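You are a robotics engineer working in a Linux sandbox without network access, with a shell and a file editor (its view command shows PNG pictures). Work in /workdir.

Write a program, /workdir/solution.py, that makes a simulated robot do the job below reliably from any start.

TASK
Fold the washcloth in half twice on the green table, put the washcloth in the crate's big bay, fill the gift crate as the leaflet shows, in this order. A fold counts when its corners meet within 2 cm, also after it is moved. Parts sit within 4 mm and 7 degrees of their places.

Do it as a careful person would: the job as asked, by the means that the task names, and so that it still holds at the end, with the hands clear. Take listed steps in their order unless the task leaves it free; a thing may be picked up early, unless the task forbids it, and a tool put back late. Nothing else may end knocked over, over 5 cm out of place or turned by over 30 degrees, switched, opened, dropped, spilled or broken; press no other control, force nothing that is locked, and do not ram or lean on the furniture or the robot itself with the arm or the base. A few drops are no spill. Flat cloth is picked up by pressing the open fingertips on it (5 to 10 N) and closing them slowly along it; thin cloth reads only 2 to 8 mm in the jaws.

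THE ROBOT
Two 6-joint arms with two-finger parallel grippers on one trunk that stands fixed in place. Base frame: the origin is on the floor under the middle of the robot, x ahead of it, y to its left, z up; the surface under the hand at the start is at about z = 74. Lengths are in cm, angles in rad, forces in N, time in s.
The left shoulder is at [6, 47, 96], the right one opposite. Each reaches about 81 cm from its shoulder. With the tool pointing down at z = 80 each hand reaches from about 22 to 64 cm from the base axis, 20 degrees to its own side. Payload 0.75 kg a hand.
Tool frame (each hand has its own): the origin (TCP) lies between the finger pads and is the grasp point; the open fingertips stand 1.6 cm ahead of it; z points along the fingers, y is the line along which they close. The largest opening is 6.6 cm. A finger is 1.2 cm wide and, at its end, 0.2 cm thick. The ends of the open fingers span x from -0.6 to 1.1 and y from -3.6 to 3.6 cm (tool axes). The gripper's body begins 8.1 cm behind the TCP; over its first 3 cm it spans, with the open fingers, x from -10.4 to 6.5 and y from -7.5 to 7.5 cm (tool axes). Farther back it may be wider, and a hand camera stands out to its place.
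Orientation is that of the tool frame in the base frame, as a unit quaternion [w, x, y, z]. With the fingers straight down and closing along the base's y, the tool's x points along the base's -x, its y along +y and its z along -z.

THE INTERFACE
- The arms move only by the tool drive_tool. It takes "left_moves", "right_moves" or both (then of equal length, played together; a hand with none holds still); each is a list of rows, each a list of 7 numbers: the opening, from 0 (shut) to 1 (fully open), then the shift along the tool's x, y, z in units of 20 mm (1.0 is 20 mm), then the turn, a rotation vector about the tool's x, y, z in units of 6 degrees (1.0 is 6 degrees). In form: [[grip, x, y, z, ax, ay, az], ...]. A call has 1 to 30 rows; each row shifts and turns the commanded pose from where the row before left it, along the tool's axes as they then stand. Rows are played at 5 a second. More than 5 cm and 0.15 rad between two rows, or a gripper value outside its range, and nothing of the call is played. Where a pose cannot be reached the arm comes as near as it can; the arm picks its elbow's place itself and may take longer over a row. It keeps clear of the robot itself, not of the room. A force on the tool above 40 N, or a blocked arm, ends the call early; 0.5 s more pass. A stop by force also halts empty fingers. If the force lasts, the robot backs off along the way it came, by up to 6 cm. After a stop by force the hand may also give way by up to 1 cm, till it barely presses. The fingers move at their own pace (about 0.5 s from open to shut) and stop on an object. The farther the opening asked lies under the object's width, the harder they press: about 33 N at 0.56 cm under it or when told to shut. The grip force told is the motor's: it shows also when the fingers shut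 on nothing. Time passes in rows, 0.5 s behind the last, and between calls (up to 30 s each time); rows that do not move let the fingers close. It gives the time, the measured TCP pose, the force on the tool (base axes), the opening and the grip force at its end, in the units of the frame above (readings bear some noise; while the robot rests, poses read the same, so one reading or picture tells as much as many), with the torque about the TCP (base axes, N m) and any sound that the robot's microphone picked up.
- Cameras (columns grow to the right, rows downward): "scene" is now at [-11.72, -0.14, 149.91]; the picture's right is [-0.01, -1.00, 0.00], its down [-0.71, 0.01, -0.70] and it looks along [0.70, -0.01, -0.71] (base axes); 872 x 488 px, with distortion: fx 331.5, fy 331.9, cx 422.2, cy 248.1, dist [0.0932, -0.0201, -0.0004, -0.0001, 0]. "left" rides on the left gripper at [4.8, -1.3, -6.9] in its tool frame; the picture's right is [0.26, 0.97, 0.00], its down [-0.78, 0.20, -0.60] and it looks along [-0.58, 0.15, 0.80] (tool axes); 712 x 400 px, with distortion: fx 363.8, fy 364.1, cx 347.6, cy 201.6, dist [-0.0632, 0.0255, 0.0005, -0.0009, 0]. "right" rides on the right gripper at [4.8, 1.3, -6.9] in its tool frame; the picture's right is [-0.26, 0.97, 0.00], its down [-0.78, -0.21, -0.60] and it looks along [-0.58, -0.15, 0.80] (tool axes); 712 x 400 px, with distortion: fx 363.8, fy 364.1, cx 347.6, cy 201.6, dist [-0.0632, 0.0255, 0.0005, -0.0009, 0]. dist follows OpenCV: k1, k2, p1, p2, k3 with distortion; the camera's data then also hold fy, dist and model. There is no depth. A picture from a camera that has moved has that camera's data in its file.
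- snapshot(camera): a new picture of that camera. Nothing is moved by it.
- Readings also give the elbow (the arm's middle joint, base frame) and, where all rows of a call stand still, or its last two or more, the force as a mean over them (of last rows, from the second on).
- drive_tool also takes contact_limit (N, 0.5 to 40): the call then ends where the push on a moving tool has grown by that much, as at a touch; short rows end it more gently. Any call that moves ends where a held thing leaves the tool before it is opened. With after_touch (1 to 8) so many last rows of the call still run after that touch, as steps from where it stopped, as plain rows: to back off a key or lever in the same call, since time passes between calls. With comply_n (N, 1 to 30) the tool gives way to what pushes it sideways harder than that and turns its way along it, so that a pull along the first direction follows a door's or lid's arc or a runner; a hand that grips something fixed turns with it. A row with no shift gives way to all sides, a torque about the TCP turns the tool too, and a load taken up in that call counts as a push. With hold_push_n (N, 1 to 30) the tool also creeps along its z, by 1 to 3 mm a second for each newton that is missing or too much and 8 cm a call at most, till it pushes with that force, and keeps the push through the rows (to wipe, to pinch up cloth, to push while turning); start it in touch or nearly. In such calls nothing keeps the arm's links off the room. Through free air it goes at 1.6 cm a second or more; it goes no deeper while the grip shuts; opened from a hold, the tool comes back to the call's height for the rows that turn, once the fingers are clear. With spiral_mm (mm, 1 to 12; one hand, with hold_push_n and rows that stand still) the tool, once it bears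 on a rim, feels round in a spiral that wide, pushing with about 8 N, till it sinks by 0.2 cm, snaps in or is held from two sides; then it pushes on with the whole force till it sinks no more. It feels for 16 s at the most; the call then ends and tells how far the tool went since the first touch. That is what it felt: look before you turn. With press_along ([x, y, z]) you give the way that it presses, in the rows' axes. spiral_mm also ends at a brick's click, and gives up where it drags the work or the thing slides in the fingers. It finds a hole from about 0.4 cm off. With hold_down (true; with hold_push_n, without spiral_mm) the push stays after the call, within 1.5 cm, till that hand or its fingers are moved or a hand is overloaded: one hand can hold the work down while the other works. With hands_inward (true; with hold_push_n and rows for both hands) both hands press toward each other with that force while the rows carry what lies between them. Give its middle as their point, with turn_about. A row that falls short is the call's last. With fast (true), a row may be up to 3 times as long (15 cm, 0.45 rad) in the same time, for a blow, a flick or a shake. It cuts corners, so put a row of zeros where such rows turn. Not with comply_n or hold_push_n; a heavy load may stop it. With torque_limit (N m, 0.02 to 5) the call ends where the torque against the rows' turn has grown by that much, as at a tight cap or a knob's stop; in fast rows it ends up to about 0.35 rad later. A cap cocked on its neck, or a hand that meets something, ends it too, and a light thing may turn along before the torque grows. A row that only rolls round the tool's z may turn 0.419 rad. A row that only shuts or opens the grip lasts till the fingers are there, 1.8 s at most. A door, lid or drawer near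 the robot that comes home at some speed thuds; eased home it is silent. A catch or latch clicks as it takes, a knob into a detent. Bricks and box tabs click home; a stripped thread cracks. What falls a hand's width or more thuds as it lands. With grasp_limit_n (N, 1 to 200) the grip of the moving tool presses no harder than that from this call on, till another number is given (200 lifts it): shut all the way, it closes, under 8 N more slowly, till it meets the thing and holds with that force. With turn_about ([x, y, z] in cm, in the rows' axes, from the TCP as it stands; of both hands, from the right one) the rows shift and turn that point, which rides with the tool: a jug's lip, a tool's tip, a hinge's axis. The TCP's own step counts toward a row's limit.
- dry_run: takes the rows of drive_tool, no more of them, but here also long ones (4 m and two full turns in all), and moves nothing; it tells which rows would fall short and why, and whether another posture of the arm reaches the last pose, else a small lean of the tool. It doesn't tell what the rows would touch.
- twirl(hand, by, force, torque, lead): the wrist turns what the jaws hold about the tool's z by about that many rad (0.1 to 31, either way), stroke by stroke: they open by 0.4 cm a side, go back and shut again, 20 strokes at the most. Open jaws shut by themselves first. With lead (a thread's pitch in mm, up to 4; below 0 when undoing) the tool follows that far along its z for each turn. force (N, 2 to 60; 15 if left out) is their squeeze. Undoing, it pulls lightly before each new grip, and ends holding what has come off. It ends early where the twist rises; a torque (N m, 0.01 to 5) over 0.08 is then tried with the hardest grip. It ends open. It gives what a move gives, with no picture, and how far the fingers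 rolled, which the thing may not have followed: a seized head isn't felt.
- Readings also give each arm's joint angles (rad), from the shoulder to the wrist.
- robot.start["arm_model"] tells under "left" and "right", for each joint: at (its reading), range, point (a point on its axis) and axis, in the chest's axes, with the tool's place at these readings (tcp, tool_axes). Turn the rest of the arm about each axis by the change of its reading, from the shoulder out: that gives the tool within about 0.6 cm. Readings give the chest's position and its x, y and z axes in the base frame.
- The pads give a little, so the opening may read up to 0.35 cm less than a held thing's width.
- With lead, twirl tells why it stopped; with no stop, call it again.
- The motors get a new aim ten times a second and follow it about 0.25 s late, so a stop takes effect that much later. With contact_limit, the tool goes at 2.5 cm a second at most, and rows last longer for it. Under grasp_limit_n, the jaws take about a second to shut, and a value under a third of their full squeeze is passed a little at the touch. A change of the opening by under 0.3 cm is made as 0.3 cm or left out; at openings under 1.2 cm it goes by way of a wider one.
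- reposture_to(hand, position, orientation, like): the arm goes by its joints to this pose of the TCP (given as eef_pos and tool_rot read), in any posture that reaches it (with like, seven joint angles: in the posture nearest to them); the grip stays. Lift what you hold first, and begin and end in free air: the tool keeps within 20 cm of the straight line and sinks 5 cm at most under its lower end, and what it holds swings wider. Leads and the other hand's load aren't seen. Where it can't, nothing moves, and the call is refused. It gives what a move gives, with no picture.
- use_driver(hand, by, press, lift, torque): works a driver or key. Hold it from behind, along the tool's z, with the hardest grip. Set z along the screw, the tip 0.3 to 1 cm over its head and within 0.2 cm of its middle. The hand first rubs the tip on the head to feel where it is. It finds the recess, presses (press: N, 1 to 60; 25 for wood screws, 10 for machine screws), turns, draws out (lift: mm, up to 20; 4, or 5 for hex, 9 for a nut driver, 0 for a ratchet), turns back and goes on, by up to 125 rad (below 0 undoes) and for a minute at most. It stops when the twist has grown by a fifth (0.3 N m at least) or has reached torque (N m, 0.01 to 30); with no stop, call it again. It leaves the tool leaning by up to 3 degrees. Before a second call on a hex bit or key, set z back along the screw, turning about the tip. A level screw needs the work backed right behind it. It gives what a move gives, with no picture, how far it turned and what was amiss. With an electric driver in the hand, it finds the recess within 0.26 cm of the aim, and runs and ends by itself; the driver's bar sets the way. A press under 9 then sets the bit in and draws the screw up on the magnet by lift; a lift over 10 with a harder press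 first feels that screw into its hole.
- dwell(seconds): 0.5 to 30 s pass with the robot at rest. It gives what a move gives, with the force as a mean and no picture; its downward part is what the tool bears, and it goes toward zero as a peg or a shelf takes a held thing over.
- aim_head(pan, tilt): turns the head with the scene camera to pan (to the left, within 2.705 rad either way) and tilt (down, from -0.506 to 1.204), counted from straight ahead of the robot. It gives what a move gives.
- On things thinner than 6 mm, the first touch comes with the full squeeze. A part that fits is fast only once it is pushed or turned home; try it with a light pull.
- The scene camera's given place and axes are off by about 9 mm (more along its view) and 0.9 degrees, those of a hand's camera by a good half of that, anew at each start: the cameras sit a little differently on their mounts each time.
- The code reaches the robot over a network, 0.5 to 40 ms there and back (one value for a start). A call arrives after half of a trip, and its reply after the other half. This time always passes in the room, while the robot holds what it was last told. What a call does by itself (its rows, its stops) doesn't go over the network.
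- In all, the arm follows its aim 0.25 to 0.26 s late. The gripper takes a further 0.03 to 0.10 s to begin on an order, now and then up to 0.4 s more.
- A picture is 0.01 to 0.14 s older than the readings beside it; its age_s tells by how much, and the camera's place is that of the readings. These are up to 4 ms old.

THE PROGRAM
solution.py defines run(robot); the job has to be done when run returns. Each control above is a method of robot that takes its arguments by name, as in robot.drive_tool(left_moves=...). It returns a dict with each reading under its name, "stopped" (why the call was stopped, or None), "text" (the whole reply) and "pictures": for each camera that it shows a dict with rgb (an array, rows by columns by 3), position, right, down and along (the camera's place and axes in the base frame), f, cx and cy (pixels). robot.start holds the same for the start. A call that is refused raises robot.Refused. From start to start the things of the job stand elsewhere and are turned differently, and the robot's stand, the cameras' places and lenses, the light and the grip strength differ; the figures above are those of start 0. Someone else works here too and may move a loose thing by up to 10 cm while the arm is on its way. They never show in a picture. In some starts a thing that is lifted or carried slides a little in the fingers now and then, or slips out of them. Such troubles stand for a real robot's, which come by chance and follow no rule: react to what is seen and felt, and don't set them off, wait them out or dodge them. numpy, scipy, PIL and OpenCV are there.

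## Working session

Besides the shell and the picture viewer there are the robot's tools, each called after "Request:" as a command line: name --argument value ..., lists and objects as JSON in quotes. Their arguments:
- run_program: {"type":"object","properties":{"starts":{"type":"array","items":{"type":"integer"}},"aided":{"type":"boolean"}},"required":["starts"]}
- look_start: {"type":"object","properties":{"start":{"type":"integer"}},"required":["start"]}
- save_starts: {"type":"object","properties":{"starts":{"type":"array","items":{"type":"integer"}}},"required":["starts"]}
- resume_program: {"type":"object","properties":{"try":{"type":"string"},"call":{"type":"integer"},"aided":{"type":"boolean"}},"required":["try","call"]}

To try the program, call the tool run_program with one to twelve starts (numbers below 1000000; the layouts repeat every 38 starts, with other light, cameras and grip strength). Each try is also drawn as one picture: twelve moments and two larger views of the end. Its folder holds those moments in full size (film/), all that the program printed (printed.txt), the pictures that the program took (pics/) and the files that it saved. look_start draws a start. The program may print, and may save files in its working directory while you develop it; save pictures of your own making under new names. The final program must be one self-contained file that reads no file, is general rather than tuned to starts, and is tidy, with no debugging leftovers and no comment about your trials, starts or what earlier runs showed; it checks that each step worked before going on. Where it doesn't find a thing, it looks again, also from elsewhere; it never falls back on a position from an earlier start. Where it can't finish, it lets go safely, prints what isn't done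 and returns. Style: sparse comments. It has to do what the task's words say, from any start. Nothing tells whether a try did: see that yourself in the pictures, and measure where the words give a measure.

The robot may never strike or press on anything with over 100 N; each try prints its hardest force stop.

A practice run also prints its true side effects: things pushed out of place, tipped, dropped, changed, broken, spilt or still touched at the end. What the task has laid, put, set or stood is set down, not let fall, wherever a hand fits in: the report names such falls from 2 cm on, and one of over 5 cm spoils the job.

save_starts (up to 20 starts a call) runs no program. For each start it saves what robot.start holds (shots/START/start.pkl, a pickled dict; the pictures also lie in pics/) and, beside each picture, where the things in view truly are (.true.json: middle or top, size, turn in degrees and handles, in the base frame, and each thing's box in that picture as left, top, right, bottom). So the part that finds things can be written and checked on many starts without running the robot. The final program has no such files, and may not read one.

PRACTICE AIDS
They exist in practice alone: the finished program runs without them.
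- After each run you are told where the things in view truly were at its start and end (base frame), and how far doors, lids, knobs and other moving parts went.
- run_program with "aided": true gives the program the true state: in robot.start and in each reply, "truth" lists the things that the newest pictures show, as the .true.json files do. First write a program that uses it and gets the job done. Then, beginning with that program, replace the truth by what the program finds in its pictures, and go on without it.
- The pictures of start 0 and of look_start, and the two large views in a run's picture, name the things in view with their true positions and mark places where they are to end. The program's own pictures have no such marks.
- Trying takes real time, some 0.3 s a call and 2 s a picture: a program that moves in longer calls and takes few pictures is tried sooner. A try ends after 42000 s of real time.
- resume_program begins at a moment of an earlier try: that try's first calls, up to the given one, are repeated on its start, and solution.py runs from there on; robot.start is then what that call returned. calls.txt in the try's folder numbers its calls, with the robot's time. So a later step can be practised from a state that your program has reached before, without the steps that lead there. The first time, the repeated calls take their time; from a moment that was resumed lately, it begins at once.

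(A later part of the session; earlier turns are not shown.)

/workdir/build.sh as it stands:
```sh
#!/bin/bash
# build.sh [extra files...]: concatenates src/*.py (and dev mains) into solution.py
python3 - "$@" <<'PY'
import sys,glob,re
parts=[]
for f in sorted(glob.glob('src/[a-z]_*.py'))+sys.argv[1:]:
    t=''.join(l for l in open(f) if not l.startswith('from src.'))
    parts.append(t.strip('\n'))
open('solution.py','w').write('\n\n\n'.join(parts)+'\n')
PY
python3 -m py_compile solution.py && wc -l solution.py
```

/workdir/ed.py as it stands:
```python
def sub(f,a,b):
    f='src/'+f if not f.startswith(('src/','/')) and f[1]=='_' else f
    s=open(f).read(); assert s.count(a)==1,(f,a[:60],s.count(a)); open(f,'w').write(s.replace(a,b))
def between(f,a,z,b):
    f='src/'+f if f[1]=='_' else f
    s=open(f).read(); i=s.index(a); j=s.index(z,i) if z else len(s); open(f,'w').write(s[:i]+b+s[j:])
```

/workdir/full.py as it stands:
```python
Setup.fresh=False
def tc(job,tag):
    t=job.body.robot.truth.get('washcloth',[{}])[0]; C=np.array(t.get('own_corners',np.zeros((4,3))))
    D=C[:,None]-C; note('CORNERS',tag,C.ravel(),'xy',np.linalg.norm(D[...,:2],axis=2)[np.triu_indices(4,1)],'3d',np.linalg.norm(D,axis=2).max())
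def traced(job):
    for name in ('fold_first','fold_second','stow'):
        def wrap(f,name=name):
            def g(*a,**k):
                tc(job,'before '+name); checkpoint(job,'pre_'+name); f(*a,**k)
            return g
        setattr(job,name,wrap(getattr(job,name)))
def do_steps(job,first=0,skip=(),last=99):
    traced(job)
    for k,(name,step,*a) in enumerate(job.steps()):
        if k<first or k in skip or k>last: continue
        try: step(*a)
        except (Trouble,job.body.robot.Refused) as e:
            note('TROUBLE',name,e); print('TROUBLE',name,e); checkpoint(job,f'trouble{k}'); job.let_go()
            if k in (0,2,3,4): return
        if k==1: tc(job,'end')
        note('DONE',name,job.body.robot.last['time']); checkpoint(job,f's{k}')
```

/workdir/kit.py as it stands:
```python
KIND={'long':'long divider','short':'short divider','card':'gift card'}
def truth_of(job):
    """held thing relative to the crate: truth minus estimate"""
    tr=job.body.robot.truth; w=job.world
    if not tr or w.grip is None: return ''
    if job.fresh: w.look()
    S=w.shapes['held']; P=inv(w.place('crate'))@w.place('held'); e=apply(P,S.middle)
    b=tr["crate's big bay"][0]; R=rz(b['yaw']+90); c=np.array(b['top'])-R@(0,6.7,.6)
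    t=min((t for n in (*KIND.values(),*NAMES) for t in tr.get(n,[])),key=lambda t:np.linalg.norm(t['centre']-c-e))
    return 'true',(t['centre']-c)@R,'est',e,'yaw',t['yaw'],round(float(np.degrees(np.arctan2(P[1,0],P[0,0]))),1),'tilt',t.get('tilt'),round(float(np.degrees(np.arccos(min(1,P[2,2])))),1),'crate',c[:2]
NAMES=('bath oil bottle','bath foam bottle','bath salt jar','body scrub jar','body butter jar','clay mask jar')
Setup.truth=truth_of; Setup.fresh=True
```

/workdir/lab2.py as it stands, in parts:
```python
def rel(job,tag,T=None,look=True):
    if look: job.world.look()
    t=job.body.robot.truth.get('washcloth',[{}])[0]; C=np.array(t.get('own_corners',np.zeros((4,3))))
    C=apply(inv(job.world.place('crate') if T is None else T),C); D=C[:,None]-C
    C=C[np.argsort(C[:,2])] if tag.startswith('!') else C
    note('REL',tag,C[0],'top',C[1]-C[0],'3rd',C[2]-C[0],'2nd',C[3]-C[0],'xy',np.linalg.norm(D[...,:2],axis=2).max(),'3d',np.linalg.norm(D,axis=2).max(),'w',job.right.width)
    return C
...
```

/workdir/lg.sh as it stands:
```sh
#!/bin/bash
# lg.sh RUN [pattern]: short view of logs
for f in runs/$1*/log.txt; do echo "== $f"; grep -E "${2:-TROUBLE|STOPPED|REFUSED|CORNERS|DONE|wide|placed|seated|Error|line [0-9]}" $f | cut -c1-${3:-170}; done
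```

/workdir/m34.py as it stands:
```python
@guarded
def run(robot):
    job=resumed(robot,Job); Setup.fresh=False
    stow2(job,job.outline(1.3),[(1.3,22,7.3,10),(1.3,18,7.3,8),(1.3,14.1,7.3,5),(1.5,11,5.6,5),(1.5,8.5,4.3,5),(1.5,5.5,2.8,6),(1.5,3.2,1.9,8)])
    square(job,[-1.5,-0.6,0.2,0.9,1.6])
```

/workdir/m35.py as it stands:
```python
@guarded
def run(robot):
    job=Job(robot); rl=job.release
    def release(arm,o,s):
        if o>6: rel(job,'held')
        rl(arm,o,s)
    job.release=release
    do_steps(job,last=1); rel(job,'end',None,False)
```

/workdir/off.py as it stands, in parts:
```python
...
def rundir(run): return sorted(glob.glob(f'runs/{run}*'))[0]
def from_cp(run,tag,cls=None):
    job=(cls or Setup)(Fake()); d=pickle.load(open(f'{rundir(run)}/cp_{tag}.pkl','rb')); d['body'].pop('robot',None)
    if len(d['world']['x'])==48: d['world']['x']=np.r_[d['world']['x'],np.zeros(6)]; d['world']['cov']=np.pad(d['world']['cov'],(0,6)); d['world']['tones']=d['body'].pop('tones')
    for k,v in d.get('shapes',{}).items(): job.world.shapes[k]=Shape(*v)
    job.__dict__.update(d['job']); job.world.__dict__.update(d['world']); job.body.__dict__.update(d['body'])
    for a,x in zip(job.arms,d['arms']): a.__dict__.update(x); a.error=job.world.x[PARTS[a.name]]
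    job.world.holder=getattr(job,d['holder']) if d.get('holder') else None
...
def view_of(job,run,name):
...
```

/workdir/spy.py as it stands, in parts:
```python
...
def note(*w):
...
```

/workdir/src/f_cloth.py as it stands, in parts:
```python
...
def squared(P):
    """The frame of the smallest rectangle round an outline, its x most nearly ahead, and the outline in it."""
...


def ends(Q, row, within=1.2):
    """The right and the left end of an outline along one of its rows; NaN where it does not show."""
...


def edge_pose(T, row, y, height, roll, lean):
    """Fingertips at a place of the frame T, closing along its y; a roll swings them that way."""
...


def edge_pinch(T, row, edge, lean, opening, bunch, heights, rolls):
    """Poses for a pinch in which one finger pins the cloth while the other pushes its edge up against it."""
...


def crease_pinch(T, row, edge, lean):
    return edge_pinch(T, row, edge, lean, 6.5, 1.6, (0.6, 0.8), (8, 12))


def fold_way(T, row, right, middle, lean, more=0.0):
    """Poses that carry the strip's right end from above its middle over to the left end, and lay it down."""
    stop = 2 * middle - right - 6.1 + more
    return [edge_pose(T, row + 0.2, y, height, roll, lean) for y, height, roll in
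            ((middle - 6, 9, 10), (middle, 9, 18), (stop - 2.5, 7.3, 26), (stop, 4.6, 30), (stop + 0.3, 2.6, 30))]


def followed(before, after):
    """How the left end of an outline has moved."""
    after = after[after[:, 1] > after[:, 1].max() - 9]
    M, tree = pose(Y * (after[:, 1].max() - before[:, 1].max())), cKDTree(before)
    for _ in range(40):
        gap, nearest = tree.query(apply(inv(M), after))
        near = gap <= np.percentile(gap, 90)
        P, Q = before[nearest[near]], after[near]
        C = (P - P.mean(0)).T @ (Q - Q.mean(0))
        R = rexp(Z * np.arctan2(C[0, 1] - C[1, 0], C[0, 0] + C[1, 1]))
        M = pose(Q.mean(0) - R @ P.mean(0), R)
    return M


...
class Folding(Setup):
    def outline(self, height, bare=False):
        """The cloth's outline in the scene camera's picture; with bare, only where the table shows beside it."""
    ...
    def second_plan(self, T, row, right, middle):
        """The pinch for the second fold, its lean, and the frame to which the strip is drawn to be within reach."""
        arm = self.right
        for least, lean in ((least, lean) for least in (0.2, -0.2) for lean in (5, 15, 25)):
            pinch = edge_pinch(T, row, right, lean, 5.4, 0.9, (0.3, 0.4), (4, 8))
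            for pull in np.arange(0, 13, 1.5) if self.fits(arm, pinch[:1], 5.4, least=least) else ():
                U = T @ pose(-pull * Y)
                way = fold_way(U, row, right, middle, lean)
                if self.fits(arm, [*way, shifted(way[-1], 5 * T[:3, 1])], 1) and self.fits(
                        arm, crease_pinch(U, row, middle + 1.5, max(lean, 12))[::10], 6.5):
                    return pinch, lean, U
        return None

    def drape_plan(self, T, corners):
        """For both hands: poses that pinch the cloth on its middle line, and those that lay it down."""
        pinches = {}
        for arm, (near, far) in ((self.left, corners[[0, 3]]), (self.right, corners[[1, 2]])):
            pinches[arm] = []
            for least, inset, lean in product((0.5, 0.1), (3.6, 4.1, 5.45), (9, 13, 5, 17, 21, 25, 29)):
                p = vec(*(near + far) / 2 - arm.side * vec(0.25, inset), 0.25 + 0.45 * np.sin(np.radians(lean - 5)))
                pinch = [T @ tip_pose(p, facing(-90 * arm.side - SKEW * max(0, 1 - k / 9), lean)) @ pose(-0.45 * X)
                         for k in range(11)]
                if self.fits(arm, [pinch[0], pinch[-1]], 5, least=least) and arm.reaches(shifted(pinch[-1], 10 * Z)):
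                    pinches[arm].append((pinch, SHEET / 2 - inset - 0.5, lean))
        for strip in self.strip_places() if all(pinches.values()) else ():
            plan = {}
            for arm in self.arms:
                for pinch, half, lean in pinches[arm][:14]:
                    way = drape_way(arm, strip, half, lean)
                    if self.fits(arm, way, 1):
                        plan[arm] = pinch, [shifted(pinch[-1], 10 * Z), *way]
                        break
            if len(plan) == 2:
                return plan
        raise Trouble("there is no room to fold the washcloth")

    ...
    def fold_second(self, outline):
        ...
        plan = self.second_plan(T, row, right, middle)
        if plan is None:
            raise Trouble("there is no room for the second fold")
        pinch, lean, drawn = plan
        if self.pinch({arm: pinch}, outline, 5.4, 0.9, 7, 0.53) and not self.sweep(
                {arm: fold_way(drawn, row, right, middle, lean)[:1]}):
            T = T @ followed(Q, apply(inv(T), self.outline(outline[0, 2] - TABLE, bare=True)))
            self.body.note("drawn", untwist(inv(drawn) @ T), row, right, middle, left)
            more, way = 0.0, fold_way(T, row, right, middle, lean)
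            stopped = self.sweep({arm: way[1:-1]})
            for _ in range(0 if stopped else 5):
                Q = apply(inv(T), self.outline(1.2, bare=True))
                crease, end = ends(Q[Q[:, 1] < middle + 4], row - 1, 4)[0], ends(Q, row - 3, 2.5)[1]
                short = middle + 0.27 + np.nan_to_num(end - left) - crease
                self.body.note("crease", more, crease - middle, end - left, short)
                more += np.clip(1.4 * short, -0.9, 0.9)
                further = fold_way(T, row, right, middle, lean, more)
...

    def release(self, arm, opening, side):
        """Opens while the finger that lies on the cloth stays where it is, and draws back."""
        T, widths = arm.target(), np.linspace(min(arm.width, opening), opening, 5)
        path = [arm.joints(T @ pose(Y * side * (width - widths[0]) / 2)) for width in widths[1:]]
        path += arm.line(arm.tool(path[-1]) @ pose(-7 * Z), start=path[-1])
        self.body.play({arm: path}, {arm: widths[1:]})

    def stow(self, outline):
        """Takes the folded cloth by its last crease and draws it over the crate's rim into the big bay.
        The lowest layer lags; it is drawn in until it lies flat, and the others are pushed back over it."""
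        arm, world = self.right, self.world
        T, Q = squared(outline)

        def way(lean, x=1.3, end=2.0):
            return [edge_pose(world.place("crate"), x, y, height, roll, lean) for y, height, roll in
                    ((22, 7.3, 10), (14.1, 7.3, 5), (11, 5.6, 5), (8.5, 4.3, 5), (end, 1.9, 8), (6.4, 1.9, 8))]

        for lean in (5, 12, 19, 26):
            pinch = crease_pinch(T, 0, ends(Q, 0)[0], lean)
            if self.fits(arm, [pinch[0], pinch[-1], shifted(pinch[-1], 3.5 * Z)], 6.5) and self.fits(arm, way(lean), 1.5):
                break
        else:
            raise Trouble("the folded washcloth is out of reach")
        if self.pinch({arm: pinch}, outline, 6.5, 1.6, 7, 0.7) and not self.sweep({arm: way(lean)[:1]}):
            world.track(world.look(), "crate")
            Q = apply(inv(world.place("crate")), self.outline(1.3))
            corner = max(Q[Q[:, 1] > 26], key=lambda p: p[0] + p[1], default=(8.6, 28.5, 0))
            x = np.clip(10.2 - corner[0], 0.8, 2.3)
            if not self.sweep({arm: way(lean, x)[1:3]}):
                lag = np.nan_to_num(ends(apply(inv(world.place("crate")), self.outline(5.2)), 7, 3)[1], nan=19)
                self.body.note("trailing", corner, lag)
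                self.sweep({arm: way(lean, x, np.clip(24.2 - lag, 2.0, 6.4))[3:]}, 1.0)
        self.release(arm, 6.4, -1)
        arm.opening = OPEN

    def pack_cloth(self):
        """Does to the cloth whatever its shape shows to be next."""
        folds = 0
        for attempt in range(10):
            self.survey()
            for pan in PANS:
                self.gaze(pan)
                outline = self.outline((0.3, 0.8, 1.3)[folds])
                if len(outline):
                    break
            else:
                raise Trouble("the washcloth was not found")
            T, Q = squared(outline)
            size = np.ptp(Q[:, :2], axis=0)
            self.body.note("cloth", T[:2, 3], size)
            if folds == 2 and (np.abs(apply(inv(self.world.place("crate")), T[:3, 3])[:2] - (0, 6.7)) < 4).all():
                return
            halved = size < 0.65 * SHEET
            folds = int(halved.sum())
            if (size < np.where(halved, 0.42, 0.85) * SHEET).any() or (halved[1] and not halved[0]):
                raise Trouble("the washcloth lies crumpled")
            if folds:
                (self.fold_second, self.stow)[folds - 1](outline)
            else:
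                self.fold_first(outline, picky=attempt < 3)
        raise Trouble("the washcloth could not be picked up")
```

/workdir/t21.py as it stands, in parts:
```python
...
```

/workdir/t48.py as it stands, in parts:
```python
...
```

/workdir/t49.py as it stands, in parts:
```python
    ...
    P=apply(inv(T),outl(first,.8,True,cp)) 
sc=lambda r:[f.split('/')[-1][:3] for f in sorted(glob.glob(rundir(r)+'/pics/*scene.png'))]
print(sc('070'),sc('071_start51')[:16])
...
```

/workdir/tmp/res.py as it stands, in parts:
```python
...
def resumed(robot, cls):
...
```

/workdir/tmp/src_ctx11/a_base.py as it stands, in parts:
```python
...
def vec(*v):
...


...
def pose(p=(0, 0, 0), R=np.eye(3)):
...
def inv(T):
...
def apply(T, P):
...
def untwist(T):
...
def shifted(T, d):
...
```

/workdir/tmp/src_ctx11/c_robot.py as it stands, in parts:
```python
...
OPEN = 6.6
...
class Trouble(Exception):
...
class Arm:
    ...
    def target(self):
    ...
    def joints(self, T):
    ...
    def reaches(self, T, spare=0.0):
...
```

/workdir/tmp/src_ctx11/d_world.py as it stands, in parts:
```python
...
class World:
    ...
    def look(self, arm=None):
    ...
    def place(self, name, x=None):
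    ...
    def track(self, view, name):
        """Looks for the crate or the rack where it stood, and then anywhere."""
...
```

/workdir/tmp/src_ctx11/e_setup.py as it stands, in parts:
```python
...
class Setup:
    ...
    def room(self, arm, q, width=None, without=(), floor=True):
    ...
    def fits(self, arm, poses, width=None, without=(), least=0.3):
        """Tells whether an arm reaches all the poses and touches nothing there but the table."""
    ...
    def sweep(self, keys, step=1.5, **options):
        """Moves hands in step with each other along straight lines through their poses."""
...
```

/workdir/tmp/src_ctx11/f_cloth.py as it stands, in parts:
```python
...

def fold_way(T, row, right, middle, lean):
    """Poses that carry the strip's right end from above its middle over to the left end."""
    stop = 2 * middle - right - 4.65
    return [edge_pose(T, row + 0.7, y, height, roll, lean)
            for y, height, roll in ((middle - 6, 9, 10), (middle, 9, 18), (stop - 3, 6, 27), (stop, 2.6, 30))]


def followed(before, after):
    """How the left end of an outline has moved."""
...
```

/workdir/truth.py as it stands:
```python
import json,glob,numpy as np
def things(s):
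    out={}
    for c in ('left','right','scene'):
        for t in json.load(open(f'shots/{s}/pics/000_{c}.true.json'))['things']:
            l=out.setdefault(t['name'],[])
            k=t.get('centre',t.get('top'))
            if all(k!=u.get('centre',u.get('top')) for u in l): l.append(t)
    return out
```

Request:
run_program --starts '[81,87,97,42]' --aided true

```text
start 81: the program ran to its end; ended at 121 s after 87 calls; force stops 0; side effects: none; picture: runs/073_start81/film.png
truly, at the start (base frame, cm): washcloth middle [46.5, 0.2, 74.4], its own corners [[31.6, 14.9, 74.3], [31.6, -14.6, 74.3], [60.8, -14.4, 74.4], [61.4, 14.6, 74.3]], 99% lying open; green table top [65.5, -8.0, 74.0], turned -90.0 degrees; crate's big bay top [38.3, -28.3, 74.6], turned -90.0 degrees; long divider middle [40.1, 31.7, 76.5], turned -64.0 degrees; short divider middle [34.6, 32.6, 76.5], turned -64.0 degrees; short divider middle [30.6, 30.7, 76.5], turned -64.0 degrees; gift card middle [37.2, 22.3, 77.2], turned -64.0 degrees; bath oil bottle middle [67.8, -32.2, 78.9], turned -82.0 degrees; bath foam bottle middle [69.7, -42.9, 78.9], turned 36.0 degrees; bath salt jar middle [53.9, -19.5, 77.7], turned -65.0 degrees; body scrub jar middle [54.2, -43.1, 77.7], turned 61.0 degrees; body butter jar middle [64.9, -18.2, 77.2], turned -180.0 degrees; clay mask jar middle [53.9, -28.8, 77.2], turned -22.0 degrees; divider rack middle [36.0, 29.8, 74.7], turned -64.0 degrees; gift crate middle [38.0, -35.0, 76.6], turned -90.0 degrees
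truly, at the end (base frame, cm): washcloth middle [39.3, -25.9, 76.0], its own corners [[46.0, -18.8, 75.7], [46.5, -20.8, 76.7], [47.3, -19.8, 76.0], [47.2, -20.1, 75.5]], 24% lying open; green table top [65.5, -8.0, 74.0], turned -90.0 degrees; crate's big bay top [38.3, -28.3, 74.6], turned -90.0 degrees; long divider middle [40.1, 31.7, 76.5], turned -64.0 degrees; short divider middle [34.6, 32.6, 76.5], turned -64.0 degrees; short divider middle [30.6, 30.7, 76.5], turned -64.0 degrees; gift card middle [37.2, 22.3, 77.2], turned -64.0 degrees; bath oil bottle middle [67.8, -32.2, 78.9], turned -82.0 degrees; bath foam bottle middle [69.7, -42.9, 78.9], turned 36.0 degrees; bath salt jar middle [53.9, -19.5, 77.7], turned -65.0 degrees; body scrub jar middle [54.2, -43.1, 77.7], turned 61.0 degrees; body butter jar middle [64.9, -18.2, 77.2], turned -180.0 degrees; clay mask jar middle [53.9, -28.8, 77.2], turned -22.0 degrees; gift crate middle [38.0, -35.0, 76.6], turned -90.0 degrees; divider rack middle [36.0, 29.8, 74.7], turned -64.0 degrees

start 87: the program ran to its end; ended at 104 s after 70 calls; force stops 0; side effects: none; picture: runs/073_start87/film.png
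truly, at the start (base frame, cm): washcloth middle [46.0, 6.9, 74.4], its own corners [[30.8, 21.3, 74.3], [31.4, -8.1, 74.3], [60.7, -7.3, 74.4], [60.6, 21.7, 74.3]], 99% lying open; green table top [65.5, -3.0, 74.0], turned -90.0 degrees; crate's big bay top [38.3, -23.3, 74.6], turned -90.0 degrees; long divider middle [35.2, 32.0, 76.5], turned -90.0 degrees; short divider middle [30.7, 35.2, 76.5], turned -90.0 degrees; short divider middle [26.2, 35.2, 76.5], turned -90.0 degrees; gift card middle [28.5, 24.8, 77.2], turned -90.0 degrees; bath oil bottle middle [74.8, -46.2, 78.9], turned -163.0 degrees; bath foam bottle middle [54.2, -16.1, 78.9], turned -13.0 degrees; bath salt jar middle [71.3, -34.8, 77.7], turned -109.0 degrees; body scrub jar middle [55.1, -47.7, 77.7], turned -110.0 degrees; body butter jar middle [64.4, -18.0, 77.2], turned -11.0 degrees; clay mask jar middle [57.1, -38.5, 77.2], turned -167.0 degrees; gift crate middle [38.0, -30.0, 76.6], turned -90.0 degrees; divider rack middle [30.7, 32.0, 74.7], turned -90.0 degrees
truly, at the end (base frame, cm): washcloth middle [46.8, 6.2, 75.2], its own corners [[53.8, 11.4, 74.3], [54.4, 12.0, 76.0], [54.8, 12.9, 75.3], [55.1, 12.3, 74.7]], 27% lying open; green table top [65.5, -3.0, 74.0], turned -90.0 degrees; crate's big bay top [38.3, -23.3, 74.6], turned -90.0 degrees; long divider middle [35.2, 32.0, 76.5], turned -90.0 degrees; short divider middle [30.7, 35.2, 76.5], turned -90.0 degrees; short divider middle [26.2, 35.2, 76.5], turned -90.0 degrees; gift card middle [28.5, 24.8, 77.2], turned -90.0 degrees; bath oil bottle middle [74.8, -46.2, 78.9], turned -163.0 degrees; bath foam bottle middle [54.2, -16.1, 78.9], turned -13.0 degrees; bath salt jar middle [71.3, -34.8, 77.7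], turned -109.0 degrees; body scrub jar middle [55.1, -47.7, 77.7], turned -110.0 degrees; body butter jar middle [64.4, -18.0, 77.2], turned -11.0 degrees; clay mask jar middle [57.1, -38.5, 77.2], turned -167.0 degrees; gift crate middle [38.0, -30.0, 76.6], turned -90.0 degrees; divider rack middle [30.7, 32.0, 74.7], turned -90.0 degrees
TROUBLE the washcloth the folded washcloth is out of reach

start 97: the program ran to its end; ended at 123 s after 83 calls; force stops 0; side effects: none; picture: runs/073_start97/film.png
truly, at the start (base frame, cm): washcloth middle [51.9, 6.9, 74.4], its own corners [[37.6, 22.2, 74.3], [36.4, -7.2, 74.3], [65.7, -8.2, 74.4], [67.4, 20.7, 74.3]], 99% lying open; green table top [65.5, -3.0, 74.0], turned -90.0 degrees; crate's big bay top [38.3, -23.3, 74.6], turned -90.0 degrees; long divider middle [39.1, 37.0, 76.5], turned -64.0 degrees; short divider middle [33.6, 37.9, 76.5], turned -64.0 degrees; short divider middle [29.6, 35.9, 76.5], turned -64.0 degrees; gift card middle [36.3, 27.6, 77.2], turned -64.0 degrees; bath oil bottle middle [71.6, -35.2, 78.9], turned -99.0 degrees; bath foam bottle middle [65.4, -22.9, 78.9], turned 82.0 degrees; bath salt jar middle [57.4, -34.5, 77.7], turned -71.0 degrees; body scrub jar middle [58.3, -45.8, 77.7], turned -144.0 degrees; body butter jar middle [62.3, -13.2, 77.2], turned -163.0 degrees; clay mask jar middle [69.1, -49.1, 77.2], turned -63.0 degrees; gift crate middle [38.0, -30.0, 76.6], turned -90.0 degrees; divider rack middle [35.1, 35.0, 74.7], turned -64.0 degrees
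truly, at the end (base frame, cm): washcloth middle [40.0, -21.2, 76.0], its own corners [[47.0, -14.2, 75.0], [46.6, -15.2, 76.9], [46.7, -14.2, 76.1], [47.0, -14.4, 75.5]], 25% lying open; green table top [65.5, -3.0, 74.0], turned -90.0 degrees; crate's big bay top [38.3, -23.3, 74.6], turned -90.0 degrees; long divider middle [39.1, 37.0, 76.5], turned -64.0 degrees; short divider middle [33.6, 37.9, 76.5], turned -64.0 degrees; short divider middle [29.6, 35.9, 76.5], turned -64.0 degrees; gift card middle [36.3, 27.6, 77.2], turned -64.0 degrees; bath oil bottle middle [71.6, -35.2, 78.9], turned -99.0 degrees; bath foam bottle middle [65.4, -22.9, 78.9], turned 82.0 degrees; bath salt jar middle [57.4, -34.5, 77.7], turned -71.0 degrees; body scrub jar middle [58.3, -45.8, 77.7], turned -144.0 degrees; body butter jar middle [62.3, -13.2, 77.2], turned -163.0 degrees; clay mask jar middle [69.1, -49.1, 77.2], turned -63.0 degrees; divider rack middle [35.1, 35.0, 74.7], turned -64.0 degrees; gift crate middle [38.0, -30.0, 76.6], turned -90.0 degrees

start 42: the program ran to its end; ended at 129 s after 88 calls; force stops 0; side effects: none; picture: runs/073_start42/film.png
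truly, at the start (base frame, cm): washcloth middle [50.5, -4.3, 74.4], its own corners [[34.8, 9.6, 74.3], [36.4, -19.7, 74.3], [65.6, -18.0, 74.4], [64.6, 11.0, 74.3]], 99% lying open; green table top [65.5, -13.0, 74.0], turned -90.0 degrees; crate's big bay top [38.3, -33.3, 74.6], turned -90.0 degrees; long divider middle [44.8, 26.4, 76.5], turned -66.0 degrees; short divider middle [39.4, 27.5, 76.5], turned -66.0 degrees; short divider middle [35.3, 25.6, 76.5], turned -66.0 degrees; gift card middle [41.6, 17.1, 77.2], turned -66.0 degrees; bath oil bottle middle [69.8, -46.2, 78.9], turned -117.0 degrees; bath foam bottle middle [53.4, -24.4, 78.9], turned -78.0 degrees; bath salt jar middle [74.1, -35.9, 77.7], turned 129.0 degrees; body scrub jar middle [54.3, -49.1, 77.7], turned -89.0 degrees; body butter jar middle [64.6, -26.0, 77.2], turned -66.0 degrees; clay mask jar middle [62.9, -36.8, 77.2], turned -95.0 degrees; gift crate middle [38.0, -40.0, 76.6], turned -90.0 degrees; divider rack middle [40.7, 24.5, 74.7], turned -66.0 degrees
truly, at the end (base frame, cm): washcloth middle [40.1, -31.6, 75.9], its own corners [[47.2, -24.9, 74.9], [46.7, -25.6, 76.8], [46.5, -23.9, 76.1], [47.3, -24.4, 75.5]], 24% lying open; green table top [65.5, -13.0, 74.0], turned -90.0 degrees; crate's big bay top [38.3, -33.3, 74.6], turned -90.0 degrees; long divider middle [44.8, 26.4, 76.5], turned -66.0 degrees; short divider middle [39.4, 27.5, 76.5], turned -66.0 degrees; short divider middle [35.3, 25.6, 76.5], turned -66.0 degrees; gift card middle [41.6, 17.1, 77.2], turned -66.0 degrees; bath oil bottle middle [69.8, -46.2, 78.9], turned -117.0 degrees; bath foam bottle middle [53.4, -24.4, 78.9], turned -78.0 degrees; bath salt jar middle [74.1, -35.9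, 77.7], turned 129.0 degrees; body scrub jar middle [54.3, -49.1, 77.7], turned -89.0 degrees; body butter jar middle [64.6, -26.0, 77.2], turned -66.0 degrees; clay mask jar middle [62.9, -36.8, 77.2], turned -95.0 degrees; gift crate middle [38.0, -40.0, 76.6], turned -90.0 degrees; divider rack middle [40.7, 24.5, 74.7], turned -66.0 degrees
```

```bash
cd /workdir; python3 t48.py 073; ./lg.sh 073 'REL|crease|trailing|TROUB|STOP|REFUS|Error' 150
```

```text
073_start42/l strip [1.3 1. ][0.3 1.3] |stow [1.3 1. ] [0.3 1.9] [0.4 0.1] 1.92 |end [0.1 0.5] [-0.7  1. ] [-0.5 -0.7] 1.71  off ['0.39 0.23']
073_start81/l strip [1.3 1.2][0.7 1.1] |stow [1.3 1.1] [1.4 1.5] [0.7 0.6] 2.06 |end [ 1.2 -1.3] [ 1.3 -1. ] [ 0.5 -2. ] 2.06  off ['0.15 0.49']
073_start87/l strip [1.1 1. ][0.8 1.2] |stow [1.1 1.1] [0.7 1.7] [0.5 0.7] 1.8 |end [1.3 0.9] [1.  1.5] [0.6 0.6] 1.8  off ['-0.07  0.38']
073_start97/l strip [0.7 1.2][0.6 1.4] |stow [0.8 1.2] [0.2 2. ] [-0.1  0.8] 2.02 |end [ 0.  -0.2] [-0.3  0. ] [-0.4 -1. ] 1.08  off ['0.18 0.54']
== runs/073_start42/log.txt
034 REFUSED reposture_to it found no way there; nothing moved
035 REFUSED reposture_to it found no way there; nothing moved
058 crease 0.00 -0.38 -0.07 0.58
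060 crease 0.82 -0.03 -0.07 0.23
062 crease 1.14 0.14 -0.07 0.06
082 trailing [ 7.48 30.21  1.3 ] 20.90
084 REL held [ 9.25 14.71  1.  ] top [-0.51 -0.8   1.8 ] 3rd [-0.69  1.01  1.1 ] 2nd [0.1 0.5 0.5] xy 1.81 3d 2.03 w 1.00
088 REL end [ 9.25 14.71  0.9 ] top [-0.51 -0.7   1.9 ] 3rd [-0.69  1.01  1.2 ] 2nd [0.1 0.5 0.6] xy 1.71 3d 2.09 w 6.36
== runs/073_start81/log.txt
054 crease 0.00 -0.30 -0.06 0.51
056 crease 0.72 -0.11 -0.05 0.33
058 crease 1.18 -0.06 -0.05 0.28
060 crease 1.57 0.01 -0.05 0.21
062 crease 1.86 0.10 -0.05 0.12
081 trailing [ 8.78 28.78  1.3 ] 19.86
083 REL held [ 8.1  16.02  1.7 ] top [ 0.3 -2.1  1. ] 3rd [ 1.3 -1.2  0.4] 2nd [ 1.3 -1.3 -0.2] xy 2.12 3d 2.35 w 1.13
087 REL end [ 8.1  16.02  1.7 ] top [ 0.5 -2.   1. ] 3rd [ 1.3 -1.   0.3] 2nd [ 1.2 -1.3 -0.2] xy 2.06 3d 2.29 w 6.40
== runs/073_start87/log.txt
056 crease 0.00 0.28 -0.13 -0.15
058 crease -0.20 0.29 -0.14 -0.16
060 crease -0.42 0.28 -0.13 -0.14
062 crease -0.61 0.27 -0.14 -0.14
064 crease -0.80 0.29 -0.13 -0.15
070 TROUBLE the washcloth the folded washcloth is out of reach
070 REL end [14.99 42.19  0.3 ] top [0.59 0.61 1.7 ] 3rd [0.98 1.51 1.  ] 2nd [1.29 0.91 0.4 ] xy 1.80 3d 2.06 w 5.05
== runs/073_start97/log.txt
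053 crease 0.00 -0.37 -0.13 0.51
055 crease 0.72 -0.11 -0.12 0.27
057 crease 1.09 0.27 -0.10 -0.11
077 trailing [ 7.58 29.36  1.3 ] 20.00
079 REL held [ 8.75 15.28  1.  ] top [-0.71 -1.1   1.8 ] 3rd [-0.3  0.   1.1] 2nd [-0.  -0.2  0.5] xy 1.30 3d 2.22 w 1.14
083 REL end [ 8.76 15.28  1.  ] top [-0.41 -1.    1.9 ] 3rd [-0.3  0.   1.1] 2nd [-0.  -0.2  0.5] xy 1.08 3d 2.18 w 6.37
```

```bash
cd /workdir
cat >> lab2.py <<'E'
def stow3(self, outline, opening=6.5, bunch=1.6, heights=(.6,.8), rolls=(8,12), push=7, end_roll=8, ys=(6.4,)):
    arm, world = self.right, self.world
    T, Q = squared(outline); crate=world.place('crate'); lean=5
    pinch = edge_pinch(T, 0, ends(Q, 0)[0], lean, opening, bunch, heights, rolls)
    rel(self,'before',None,False)
    if not self.pinch({arm: pinch}, outline, opening, bunch, push, 0.7): return note('missed')
    rel(self,'pinched')
    P=lambda y,h,roll:edge_pose(crate,1.4,y,h,roll,lean)
    self.sweep({arm:[P(22,7.3,10),P(14.1,7.3,5),P(11,5.6,5)]})
    note('lag',ends(apply(inv(crate), self.outline(5.2)), 7, 3)[1]); rel(self,'rim',None,False)
    self.sweep({arm:[P(8.5,4.3,5)]},1.0)
    for y in ys: self.sweep({arm:[P(y,1.9,end_roll)]},1.0); rel(self,f'y{y}')
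    self.release(arm, 6.4, -1); rel(self,'released')
E
cat > mk3.sh <<'E'
#!/bin/bash
# mk3.sh RUN 'args'
printf '@guarded\ndef run(robot):\n    job=resumed(robot,Job); Setup.fresh=False\n    stow3(job,job.outline(0.8),%s)\n' "$2" > m34.py
./res.sh $1 pre_stow; ./build.sh spy.py tmp/res.py kit.py full.py lab2.py m34.py; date
E
chmod +x mk3.sh; ./mk3.sh 071_start43 'heights=(.6,.4),rolls=(10,26),ys=(6.4,4.5)'
```

```text
resume runs/071_start43 call 62
2198 solution.py
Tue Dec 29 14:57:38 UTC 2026
```

Request:
resume_program --try "runs/071_start43" --call 62 --aided true

```text
start 43: the program ran to its end; ended at 121 s after 22 calls; force stops 0; side effects: none; picture: runs/074_start43/film.png
truly, at the start (base frame, cm): washcloth middle [46.5, 0.1, 74.4], its own corners [[31.6, 14.8, 74.3], [31.6, -14.6, 74.3], [60.8, -14.4, 74.4], [61.4, 14.6, 74.3]], 99% lying open; green table top [65.5, -8.0, 74.0], turned -90.0 degrees; crate's big bay top [38.3, -28.3, 74.6], turned -90.0 degrees; long divider middle [40.1, 31.7, 76.5], turned -64.0 degrees; short divider middle [34.6, 32.6, 76.5], turned -64.0 degrees; short divider middle [30.6, 30.7, 76.5], turned -64.0 degrees; gift card middle [37.2, 22.3, 77.2], turned -64.0 degrees; bath oil bottle middle [67.8, -32.3, 78.9], turned -82.0 degrees; bath foam bottle middle [69.7, -42.9, 78.9], turned 36.0 degrees; bath salt jar middle [53.9, -19.5, 77.7], turned -65.0 degrees; body scrub jar middle [54.1, -43.2, 77.7], turned 61.0 degrees; body butter jar middle [64.9, -18.2, 77.2], turned -180.0 degrees; clay mask jar middle [53.9, -28.8, 77.2], turned -22.0 degrees; divider rack middle [36.0, 29.8, 74.7], turned -64.0 degrees; lane divider middle [61.0, -85.5, 76.9], turned -90.0 degrees
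truly, at the end (base frame, cm): washcloth middle [39.1, -26.7, 75.9], its own corners [[45.4, -20.4, 74.9], [46.3, -21.1, 76.9], [47.0, -20.5, 76.1], [46.7, -19.2, 75.5]], 26% lying open; green table top [65.5, -8.0, 74.0], turned -90.0 degrees; crate's big bay top [38.3, -28.3, 74.6], turned -90.0 degrees; long divider middle [40.1, 31.7, 76.5], turned -64.0 degrees; short divider middle [34.6, 32.6, 76.5], turned -64.0 degrees; short divider middle [30.6, 30.7, 76.5], turned -64.0 degrees; gift card middle [37.2, 22.3, 77.2], turned -64.0 degrees; bath oil bottle middle [67.8, -32.3, 78.9], turned -82.0 degrees; bath foam bottle middle [69.7, -42.9, 78.9], turned 36.0 degrees; bath salt jar middle [53.9, -19.5, 77.7], turned -65.0 degrees; body scrub jar middle [54.1, -43.2, 77.7], turned 61.0 degrees; body butter jar middle [64.9, -18.2, 77.2], turned -180.0 degrees; clay mask jar middle [53.9, -28.8, 77.2], turned -22.0 degrees; gift crate middle [38.0, -35.0, 76.6], turned -90.0 degrees; divider rack middle [36.0, 29.8, 74.7], turned -64.0 degrees
```

```bash
cd /workdir; ./lg.sh 074 'REL|lag|pinch|missed|lifted|Error|line|STOP' 170
```

```text
== runs/074_start43/log.txt
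063 REL before [ 7.91 46.13  0.3 ] top [0.5 0.1 1.8] 3rd [1.3 0.6 1.1] 2nd [1.  1.3 0.5] xy 1.64 3d 1.87 w 5.00
072 pinch None (([-0.81  0.46 -0.06] 1.60))
074 lifted None (1.42)
075 REL pinched [ 8.81 45.63  0.3 ] top [0.5 0.  1.8] 3rd [1.3 0.5 1.1] 2nd [1.1 1.2 0.5] xy 1.63 3d 1.87 w 1.42
077 lag 18.85
077 REL rim [ 8.69 16.43  5.7 ] top [ 1.1 -1.1  1.8] 3rd [ 1.6 -1.1  1.3] 2nd [1.6 0.4 1.2] xy 1.94 3d 2.38 w 1.42
080 REL y6.4 [ 7.39 15.82  1.2 ] top [ 0.9 -0.7  2.6] 3rd [ 1.7 -0.4  2. ] 2nd [1.4 0.3 2. ] xy 1.75 3d 2.84 w 1.46
082 REL y4.5 [ 7.29 14.52  0.9 ] top [ 0.8 -0.5  2. ] 3rd [ 1.6 -0.1  1.2] 2nd [1.3 1.2 0.6] xy 1.77 3d 2.26 w 1.48
084 REL released [ 7.29 14.52  0.9 ] top [ 0.9 -0.7  2. ] 3rd [ 1.6 -0.1  1.2] 2nd [1.3 1.2 0.6] xy 1.94 3d 2.39 w 6.39
```

```bash
cd /workdir; cat > t51.py <<'E'
from off import *
job=from_cp('073_start87','pre_stow',Job); arm=job.right; w=job.world
n=sorted(glob.glob(rundir('073_start87')+'/pics/*scene.png'))[-1].split('/')[-1][:-4]
w.look=lambda a=None: view_of(job,'073_start87',n)
T,Q=squared(job.outline(.8)); print(untwist(T),w.jars)
for lean in (5,12,19,26):
  for rolls in ((8,12),(12,28)):
    p=edge_pinch(T,0,ends(Q,0)[0],lean,6.5,1.6,(.6,.4),rolls)
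    print(lean,rolls,[(arm.reaches(U,.02),round(job.room(arm,arm.joints(U),6.5,(),False),1)) for U in (p[0],p[-1],shifted(p[-1],3.5*Z))],arm.joints(p[-1]))
  print('   way',[(arm.reaches(U,.02),round(job.room(arm,arm.joints(U),1.5,(),False),1)) for U in [edge_pose(w.place('crate'),1.3,y,h,r,lean) for y,h,r in ((22,7.3,10),(14.1,7.3,5),(11,5.6,5),(8.5,4.3,5),(2,1.9,8),(3,1.9,8),(6.4,1.9,8))]])
E
python3 t51.py
```

```text
[48.07  5.44 74.    0.    0.   -0.14] {'orange': array([ 74.74, -47.13,  74.  ]), 'blue': array([ 54.47, -16.97,  74.  ]), 'pink': array([ 71.3 , -35.78,  74.  ]), 'green': array([ 54.8 , -48.46,  74.  ]), 'white': array([ 64.55, -18.92,  74.  ]), 'black': array([ 56.96, -39.25,  74.  ])}
5 (8, 12) [(False, 3.0), (False, 3.0), (False, 3.0)] [0.87 1.26 0.44 0.07 1.19 1.02]
5 (12, 28) [(True, 3.0), (True, 3.0), (True, 3.0)] [0.82 1.01 1.02 0.36 0.66 0.77]
   way [(True, 3.0), (True, np.float64(2.5)), (True, 3.0), (True, 3.0), (True, np.float64(1.1)), (True, np.float64(1.1)), (True, np.float64(1.1))]
12 (8, 12) [(True, 3.0), (False, 3.0), (True, 3.0)] [ 0.91  1.15  0.68 -0.05  1.    1.11]
12 (12, 28) [(True, 3.0), (True, 3.0), (True, 3.0)] [0.86 0.97 1.12 0.2  0.51 0.94]
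   way [(True, 3.0), (True, np.float64(2.4)), (True, 3.0), (True, 3.0), (False, np.float64(1.0)), (False, np.float64(1.0)), (True, np.float64(1.0))]
19 (8, 12) [(True, 3.0), (True, 3.0), (True, 3.0)] [ 0.95  1.09  0.81 -0.21  0.88  1.25]
19 (12, 28) [(True, 3.0), (True, 3.0), (True, 3.0)] [ 0.9   0.94  1.2  -0.09  0.4   1.22]
   way [(True, 3.0), (True, np.float64(2.3)), (True, 3.0), (True, 3.0), (False, np.float64(0.9)), (False, np.float64(0.9)), (False, np.float64(0.9))]
26 (8, 12) [(True, 3.0), (True, 3.0), (True, 3.0)] [ 0.99  1.06  0.91 -0.4   0.8   1.42]
26 (12, 28) [(True, 3.0), (True, 3.0), (True, 3.0)] [ 0.95  0.93  1.25 -0.49  0.35  1.64]
   way [(True, 3.0), (True, np.float64(2.2)), (True, 3.0), (False, 3.0), (False, np.float64(0.8)), (False, np.float64(0.8)), (False, np.float64(0.8))]
```

```bash
cd /workdir; python3 - <<'E'
from ed import *
f='src/f_cloth.py'
sub(f,"6.5, 1.6, (0.6, 0.8), (8, 12))","6.5, 1.6, (0.6, 0.4), (12, 28))")
sub(f,'''def crease_pinch(T, row, edge, lean):
''','''def crease_pinch(T, row, edge, lean):
    """The roll keeps the outer finger on the table, where it scoops up the lowest layer too."""
''')
between(f,'def fold_way(','def followed(','''def fold_way(T, row, right, middle, lean):
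    """Poses that carry the strip's right end from above its middle most of the way over to the left end."""
    stop = 2 * middle - right - 7.2
    return [edge_pose(T, row + 0.2, y, height, roll, lean) for y, height, roll in
            ((middle - 6, 9, 10), (middle - 1, 8.5, 18), (stop - 2, 6.8, 26), (stop, 4.6, 30))]


''')
sub(f,"shifted(way[-1], 5 * T[:3, 1])], 1) and self.fits(\n                        arm, crease_pinch(U, row, middle + 1.5, max(lean, 12))[::10], 6.5):",
 "shifted(way[-1], 7.5 * T[:3, 1] - 2 * Z)], 1) and self.fits(\n                        arm, crease_pinch(U, row, middle + 2, max(lean, 12))[::10], 6.5):")
between(f,'            more, way = 0.0, fold_way','    def release(self','''            if not self.sweep({arm: fold_way(T, row, right, middle, lean)[1:]}):
                self.lay_over(T, row, middle)
        self.release(arm, 5.0, 1)

    def lay_over(self, T, row, middle):
        """A high pull rolls the crease on; a low one rolls it only to a known place, and then drags the cloth.
        From that place a last, short high pull brings the ends together."""
        arm = self.right

        def pull(*steps):
            keys = [shifted(arm.target(), T[:3, :3] @ (0, y, z)) for y, z in steps]
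            return arm.reaches(keys[-1] @ pose(2.2 * Y)) and not self.sweep({arm: keys}, 0.6)

        def measure():
            Q = apply(inv(T), self.outline(1.2, bare=True))
            return ends(Q[Q[:, 1] < middle + 4], row - 1, 4)[0] - middle, ends(Q, row - 3, 2.5)[1]

        crease, first = measure()
        self.body.note("crease high", crease, first)
        for _ in range(5):
            if not crease < -0.5 or not pull((min(-crease, 1.0), 0)):
                break
            crease, _ = measure()
            self.body.note("crease high", crease, _)
        pull((0.4, -2))
        if crease < 0.1:
            for _ in range(5):
                stuck = not pull((0.8, 0))
                crease, end = measure()
                self.body.note("crease low", crease, end - first)
                if stuck or not end - first < 0.2:
                    break
            pull((0.1, 2), (0.4, 0))
            self.body.note("crease last", *measure())

''')
between(f,'    def stow(self, outline):','    def pack_cloth(self):','''    def stow(self, outline):
        """Takes the folded cloth by its last crease and draws it over the crate's rim into the big bay,
        just so far that its loose edges slide down the walls, which square them."""
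        arm, world = self.right, self.world
        T, Q = squared(outline)

        def way(x=1.3, end=6.2):
            return [edge_pose(world.place("crate"), x, y, height, roll, 5) for y, height, roll in
                    ((22, 7.3, 10), (14.1, 7.3, 5), (11, 5.6, 5), (8.5, 4.3, 5), (end, 1.9, 8), (6.2, 1.9, 8))]

        for lean in (5, 12, 19, 26):
            pinch = crease_pinch(T, 0, ends(Q, 0)[0], lean)
            if self.fits(arm, [pinch[0], pinch[-1], shifted(pinch[-1], 3.5 * Z)], 6.5) and self.fits(arm, way(), 1.5):
                break
        else:
            raise Trouble("the folded washcloth is out of reach")
        if self.pinch({arm: pinch}, outline, 6.5, 1.6, 7, 0.7) and not self.sweep({arm: way()[:1]}):
            world.track(world.look(), "crate")
            Q = apply(inv(world.place("crate")), self.outline(1.3))
            corner = max(Q[Q[:, 1] > 26], key=lambda p: p[0] + p[1], default=(8.6, 28.5, 0))
            x = np.clip(10.6 - corner[0], 1.2, 2.7)
            if not self.sweep({arm: way(x)[1:3]}):
                trailing = ends(apply(inv(world.place("crate")), self.outline(5.2)), 7, 3)[1]
                self.body.note("trailing", corner, trailing)
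                self.sweep({arm: way(x, np.clip(24.9 - np.nan_to_num(trailing), 3.0, 6.2))[3:]}, 1.0)
        self.release(arm, 6.4, -1)
        arm.opening = OPEN

''')
sub(f,"p = vec(*(near + far) / 2 - arm.side * vec(0.25, inset),","p = vec(*(near + far) / 2 - arm.side * vec(0.25, inset) + (0.1, 0),")
E
grep -n "fold_way\|crease_pinch" t21.py; python3 t21.py 2>&1 | cut -c1-200 | sed 's/inset//g;s/lean//g' | tr -s ' '
```

```text
0 [33.5 5.3] 5 [4.2 4.2] [9, 13] cloth 0.1 f2 ('-0.1', 5, 10.5) 4s | 1 [32. 6.1] 0 [4.2 4.2] [9, 9] cloth 0.5 f2 ('0.2', 15, 7.5) 2s
2 [32. -3.1] 0 [4.2 4.2] [9, 9] cloth 3.0 f2 ('1.0', 5, 0.0) 3s | 3 [32. -3.1] 0 [4.2 4.2] [9, 9] cloth 3.0 f2 ('1.0', 5, 0.0) 3s
4 [35. -3.9] 5 [4.2 4.2] [13, 5] cloth 0.9 f2 ('0.6', 5, 1.5) 2s | 5 [35. 1.5] 5 [4.2 4.2] [9, 9] cloth 1.0 f2 ('1.0', 5, 7.5) 2s
6 [32. -3.1] 0 [4.2 4.2] [9, 9] cloth 3.0 f2 ('1.0', 5, 0.0) 3s | 7 [32. 6.9] 0 [4.2 4.2] [9, 9] cloth 3.0 f2 ('1.0', 5, 10.5) 3s
8 [32. 6.9] 0 [4.2 4.2] [9, 9] cloth 3.0 f2 ('1.0', 5, 10.5) 3s | 9 [32. 6.9] 0 [4.2 4.2] [9, 17] cloth 3.0 f2 ('1.0', 5, 10.5) 2s
10 [32. 5.7] 0 [4.2 4.2] [9, 9] cloth -0.0 f2 ('-0.1', 5, 9.0) 2s | 11 [38. 8.5] -15 [4.2 4.2] [25, 9] cloth 1.8 f2 ('1.3', 15, 11.6) 9s
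12 [32. 6.9] 0 [4.2 4.2] [9, 9] cloth 2.1 f2 ('1.0', 5, 10.5) 3s | 13 [33.5 6.5] -5 [4.2 4.2] [5, 21] cloth -0.1 f2 ('0.3', 25, 7.5) 2s
14 [33.5 5.3] 5 [4.7 4.2] [9, 13] cloth 0.4 f2 ('-0.1', 5, 10.5) 5s | 15 [35. 6.5] 0 [4.2 4.2] [9, 13] cloth 0.5 f2 ('0.6', 5, 12.0) 5s
16 [32. 1.9] 0 [4.2 4.2] [9, 9] cloth 3.0 f2 ('1.0', 5, 4.5) 1s | 17 [32. 6.9] 0 [4.2 4.2] [9, 9] cloth 3.0 f2 ('1.0', 5, 10.5) 3s
18 [32. 1.9] 0 [4.2 4.2] [9, 9] cloth 3.0 f2 ('1.0', 5, 4.5) 3s | 19 [32. 6.9] 0 [4.2 4.2] [9, 9] cloth 0.7 f2 ('1.0', 5, 10.5) 2s
20 [32. 5.8] 0 [4.1 4.1] [9, 9] cloth -0.3 f2 ('-0.1', 5, 9.0) 2s | 21 [32. 6.9] 0 [4.2 4.2] [9, 17] cloth 0.9 f2 ('1.0', 5, 10.5) 1s
22 [32. -3.1] 0 [4.2 4.2] [9, 9] cloth 3.0 f2 ('1.0', 5, 0.0) 3s | 23 [32. 6.9] 0 [4.2 4.2] [9, 9] cloth 2.8 f2 ('1.0', 5, 10.5) 2s
24 [32. 6.9] 0 [4.2 4.2] [9, 9] cloth 2.2 f2 ('1.0', 5, 10.5) 2s | 25 [32. -3.1] 0 [4.2 4.2] [9, 9] cloth 3.0 f2 ('1.0', 5, 0.0) 2s
26 [32. -3.1] 0 [4.2 4.2] [9, 9] cloth 3.0 f2 ('1.0', 5, 0.0) 3s | 27 [32. 5.7] 0 [4.2 4.2] [9, 9] cloth -0.1 f2 ('-0.1', 5, 9.0) 3s
28 [32. 6.9] 0 [4.2 4.2] [9, 9] cloth 3.0 f2 ('1.0', 5, 10.5) 3s | 29 [32. 6.9] 0 [4.2 4.2] [9, 13] cloth 1.4 f2 ('1.0', 5, 10.5) 1s
30 [32. 6.1] 0 [4.2 4.2] [9, 9] cloth 0.0 f2 ('0.2', 15, 7.5) 6s | 31 [32. 6.9] 0 [4.2 4.2] [9, 9] cloth 0.9 f2 ('1.0', 5, 10.5) 1s
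32 [32. 6.5] 0 [4.2 4.2] [9, 9] cloth 0.7 f2 ('0.6', 5, 9.0) 2s | 33 [35. 0.2] 5 [4.3 4.3] [9, 9] cloth 0.2 f2 ('-0.1', 5, 6.0) 1s
34 [32. 6.5] 0 [4.2 4.2] [9, 9] cloth 0.7 f2 ('0.6', 5, 9.0) 1s | 35 [32. 1.9] 0 [4.2 4.2] [9, 9] cloth 3.0 f2 ('1.0', 5, 4.5) 3s
36 [32. 6.9] 0 [4.2 4.2] [9, 9] cloth 2.8 f2 ('1.0', 5, 10.5) 2s | 37 [32. 6.9] 0 [4.2 4.2] [9, 9] cloth 3.0 f2 ('1.0', 5, 10.5) 3s
```

```bash
cd /workdir; python3 - <<'E'
from ed import *
sub('src/f_cloth.py',"7.5 * T[:3, 1] - 2 * Z","6.8 * T[:3, 1] - 2 * Z")
E
./build.sh spy.py kit.py full.py lab2.py m35.py
```

```text
2212 solution.py
```

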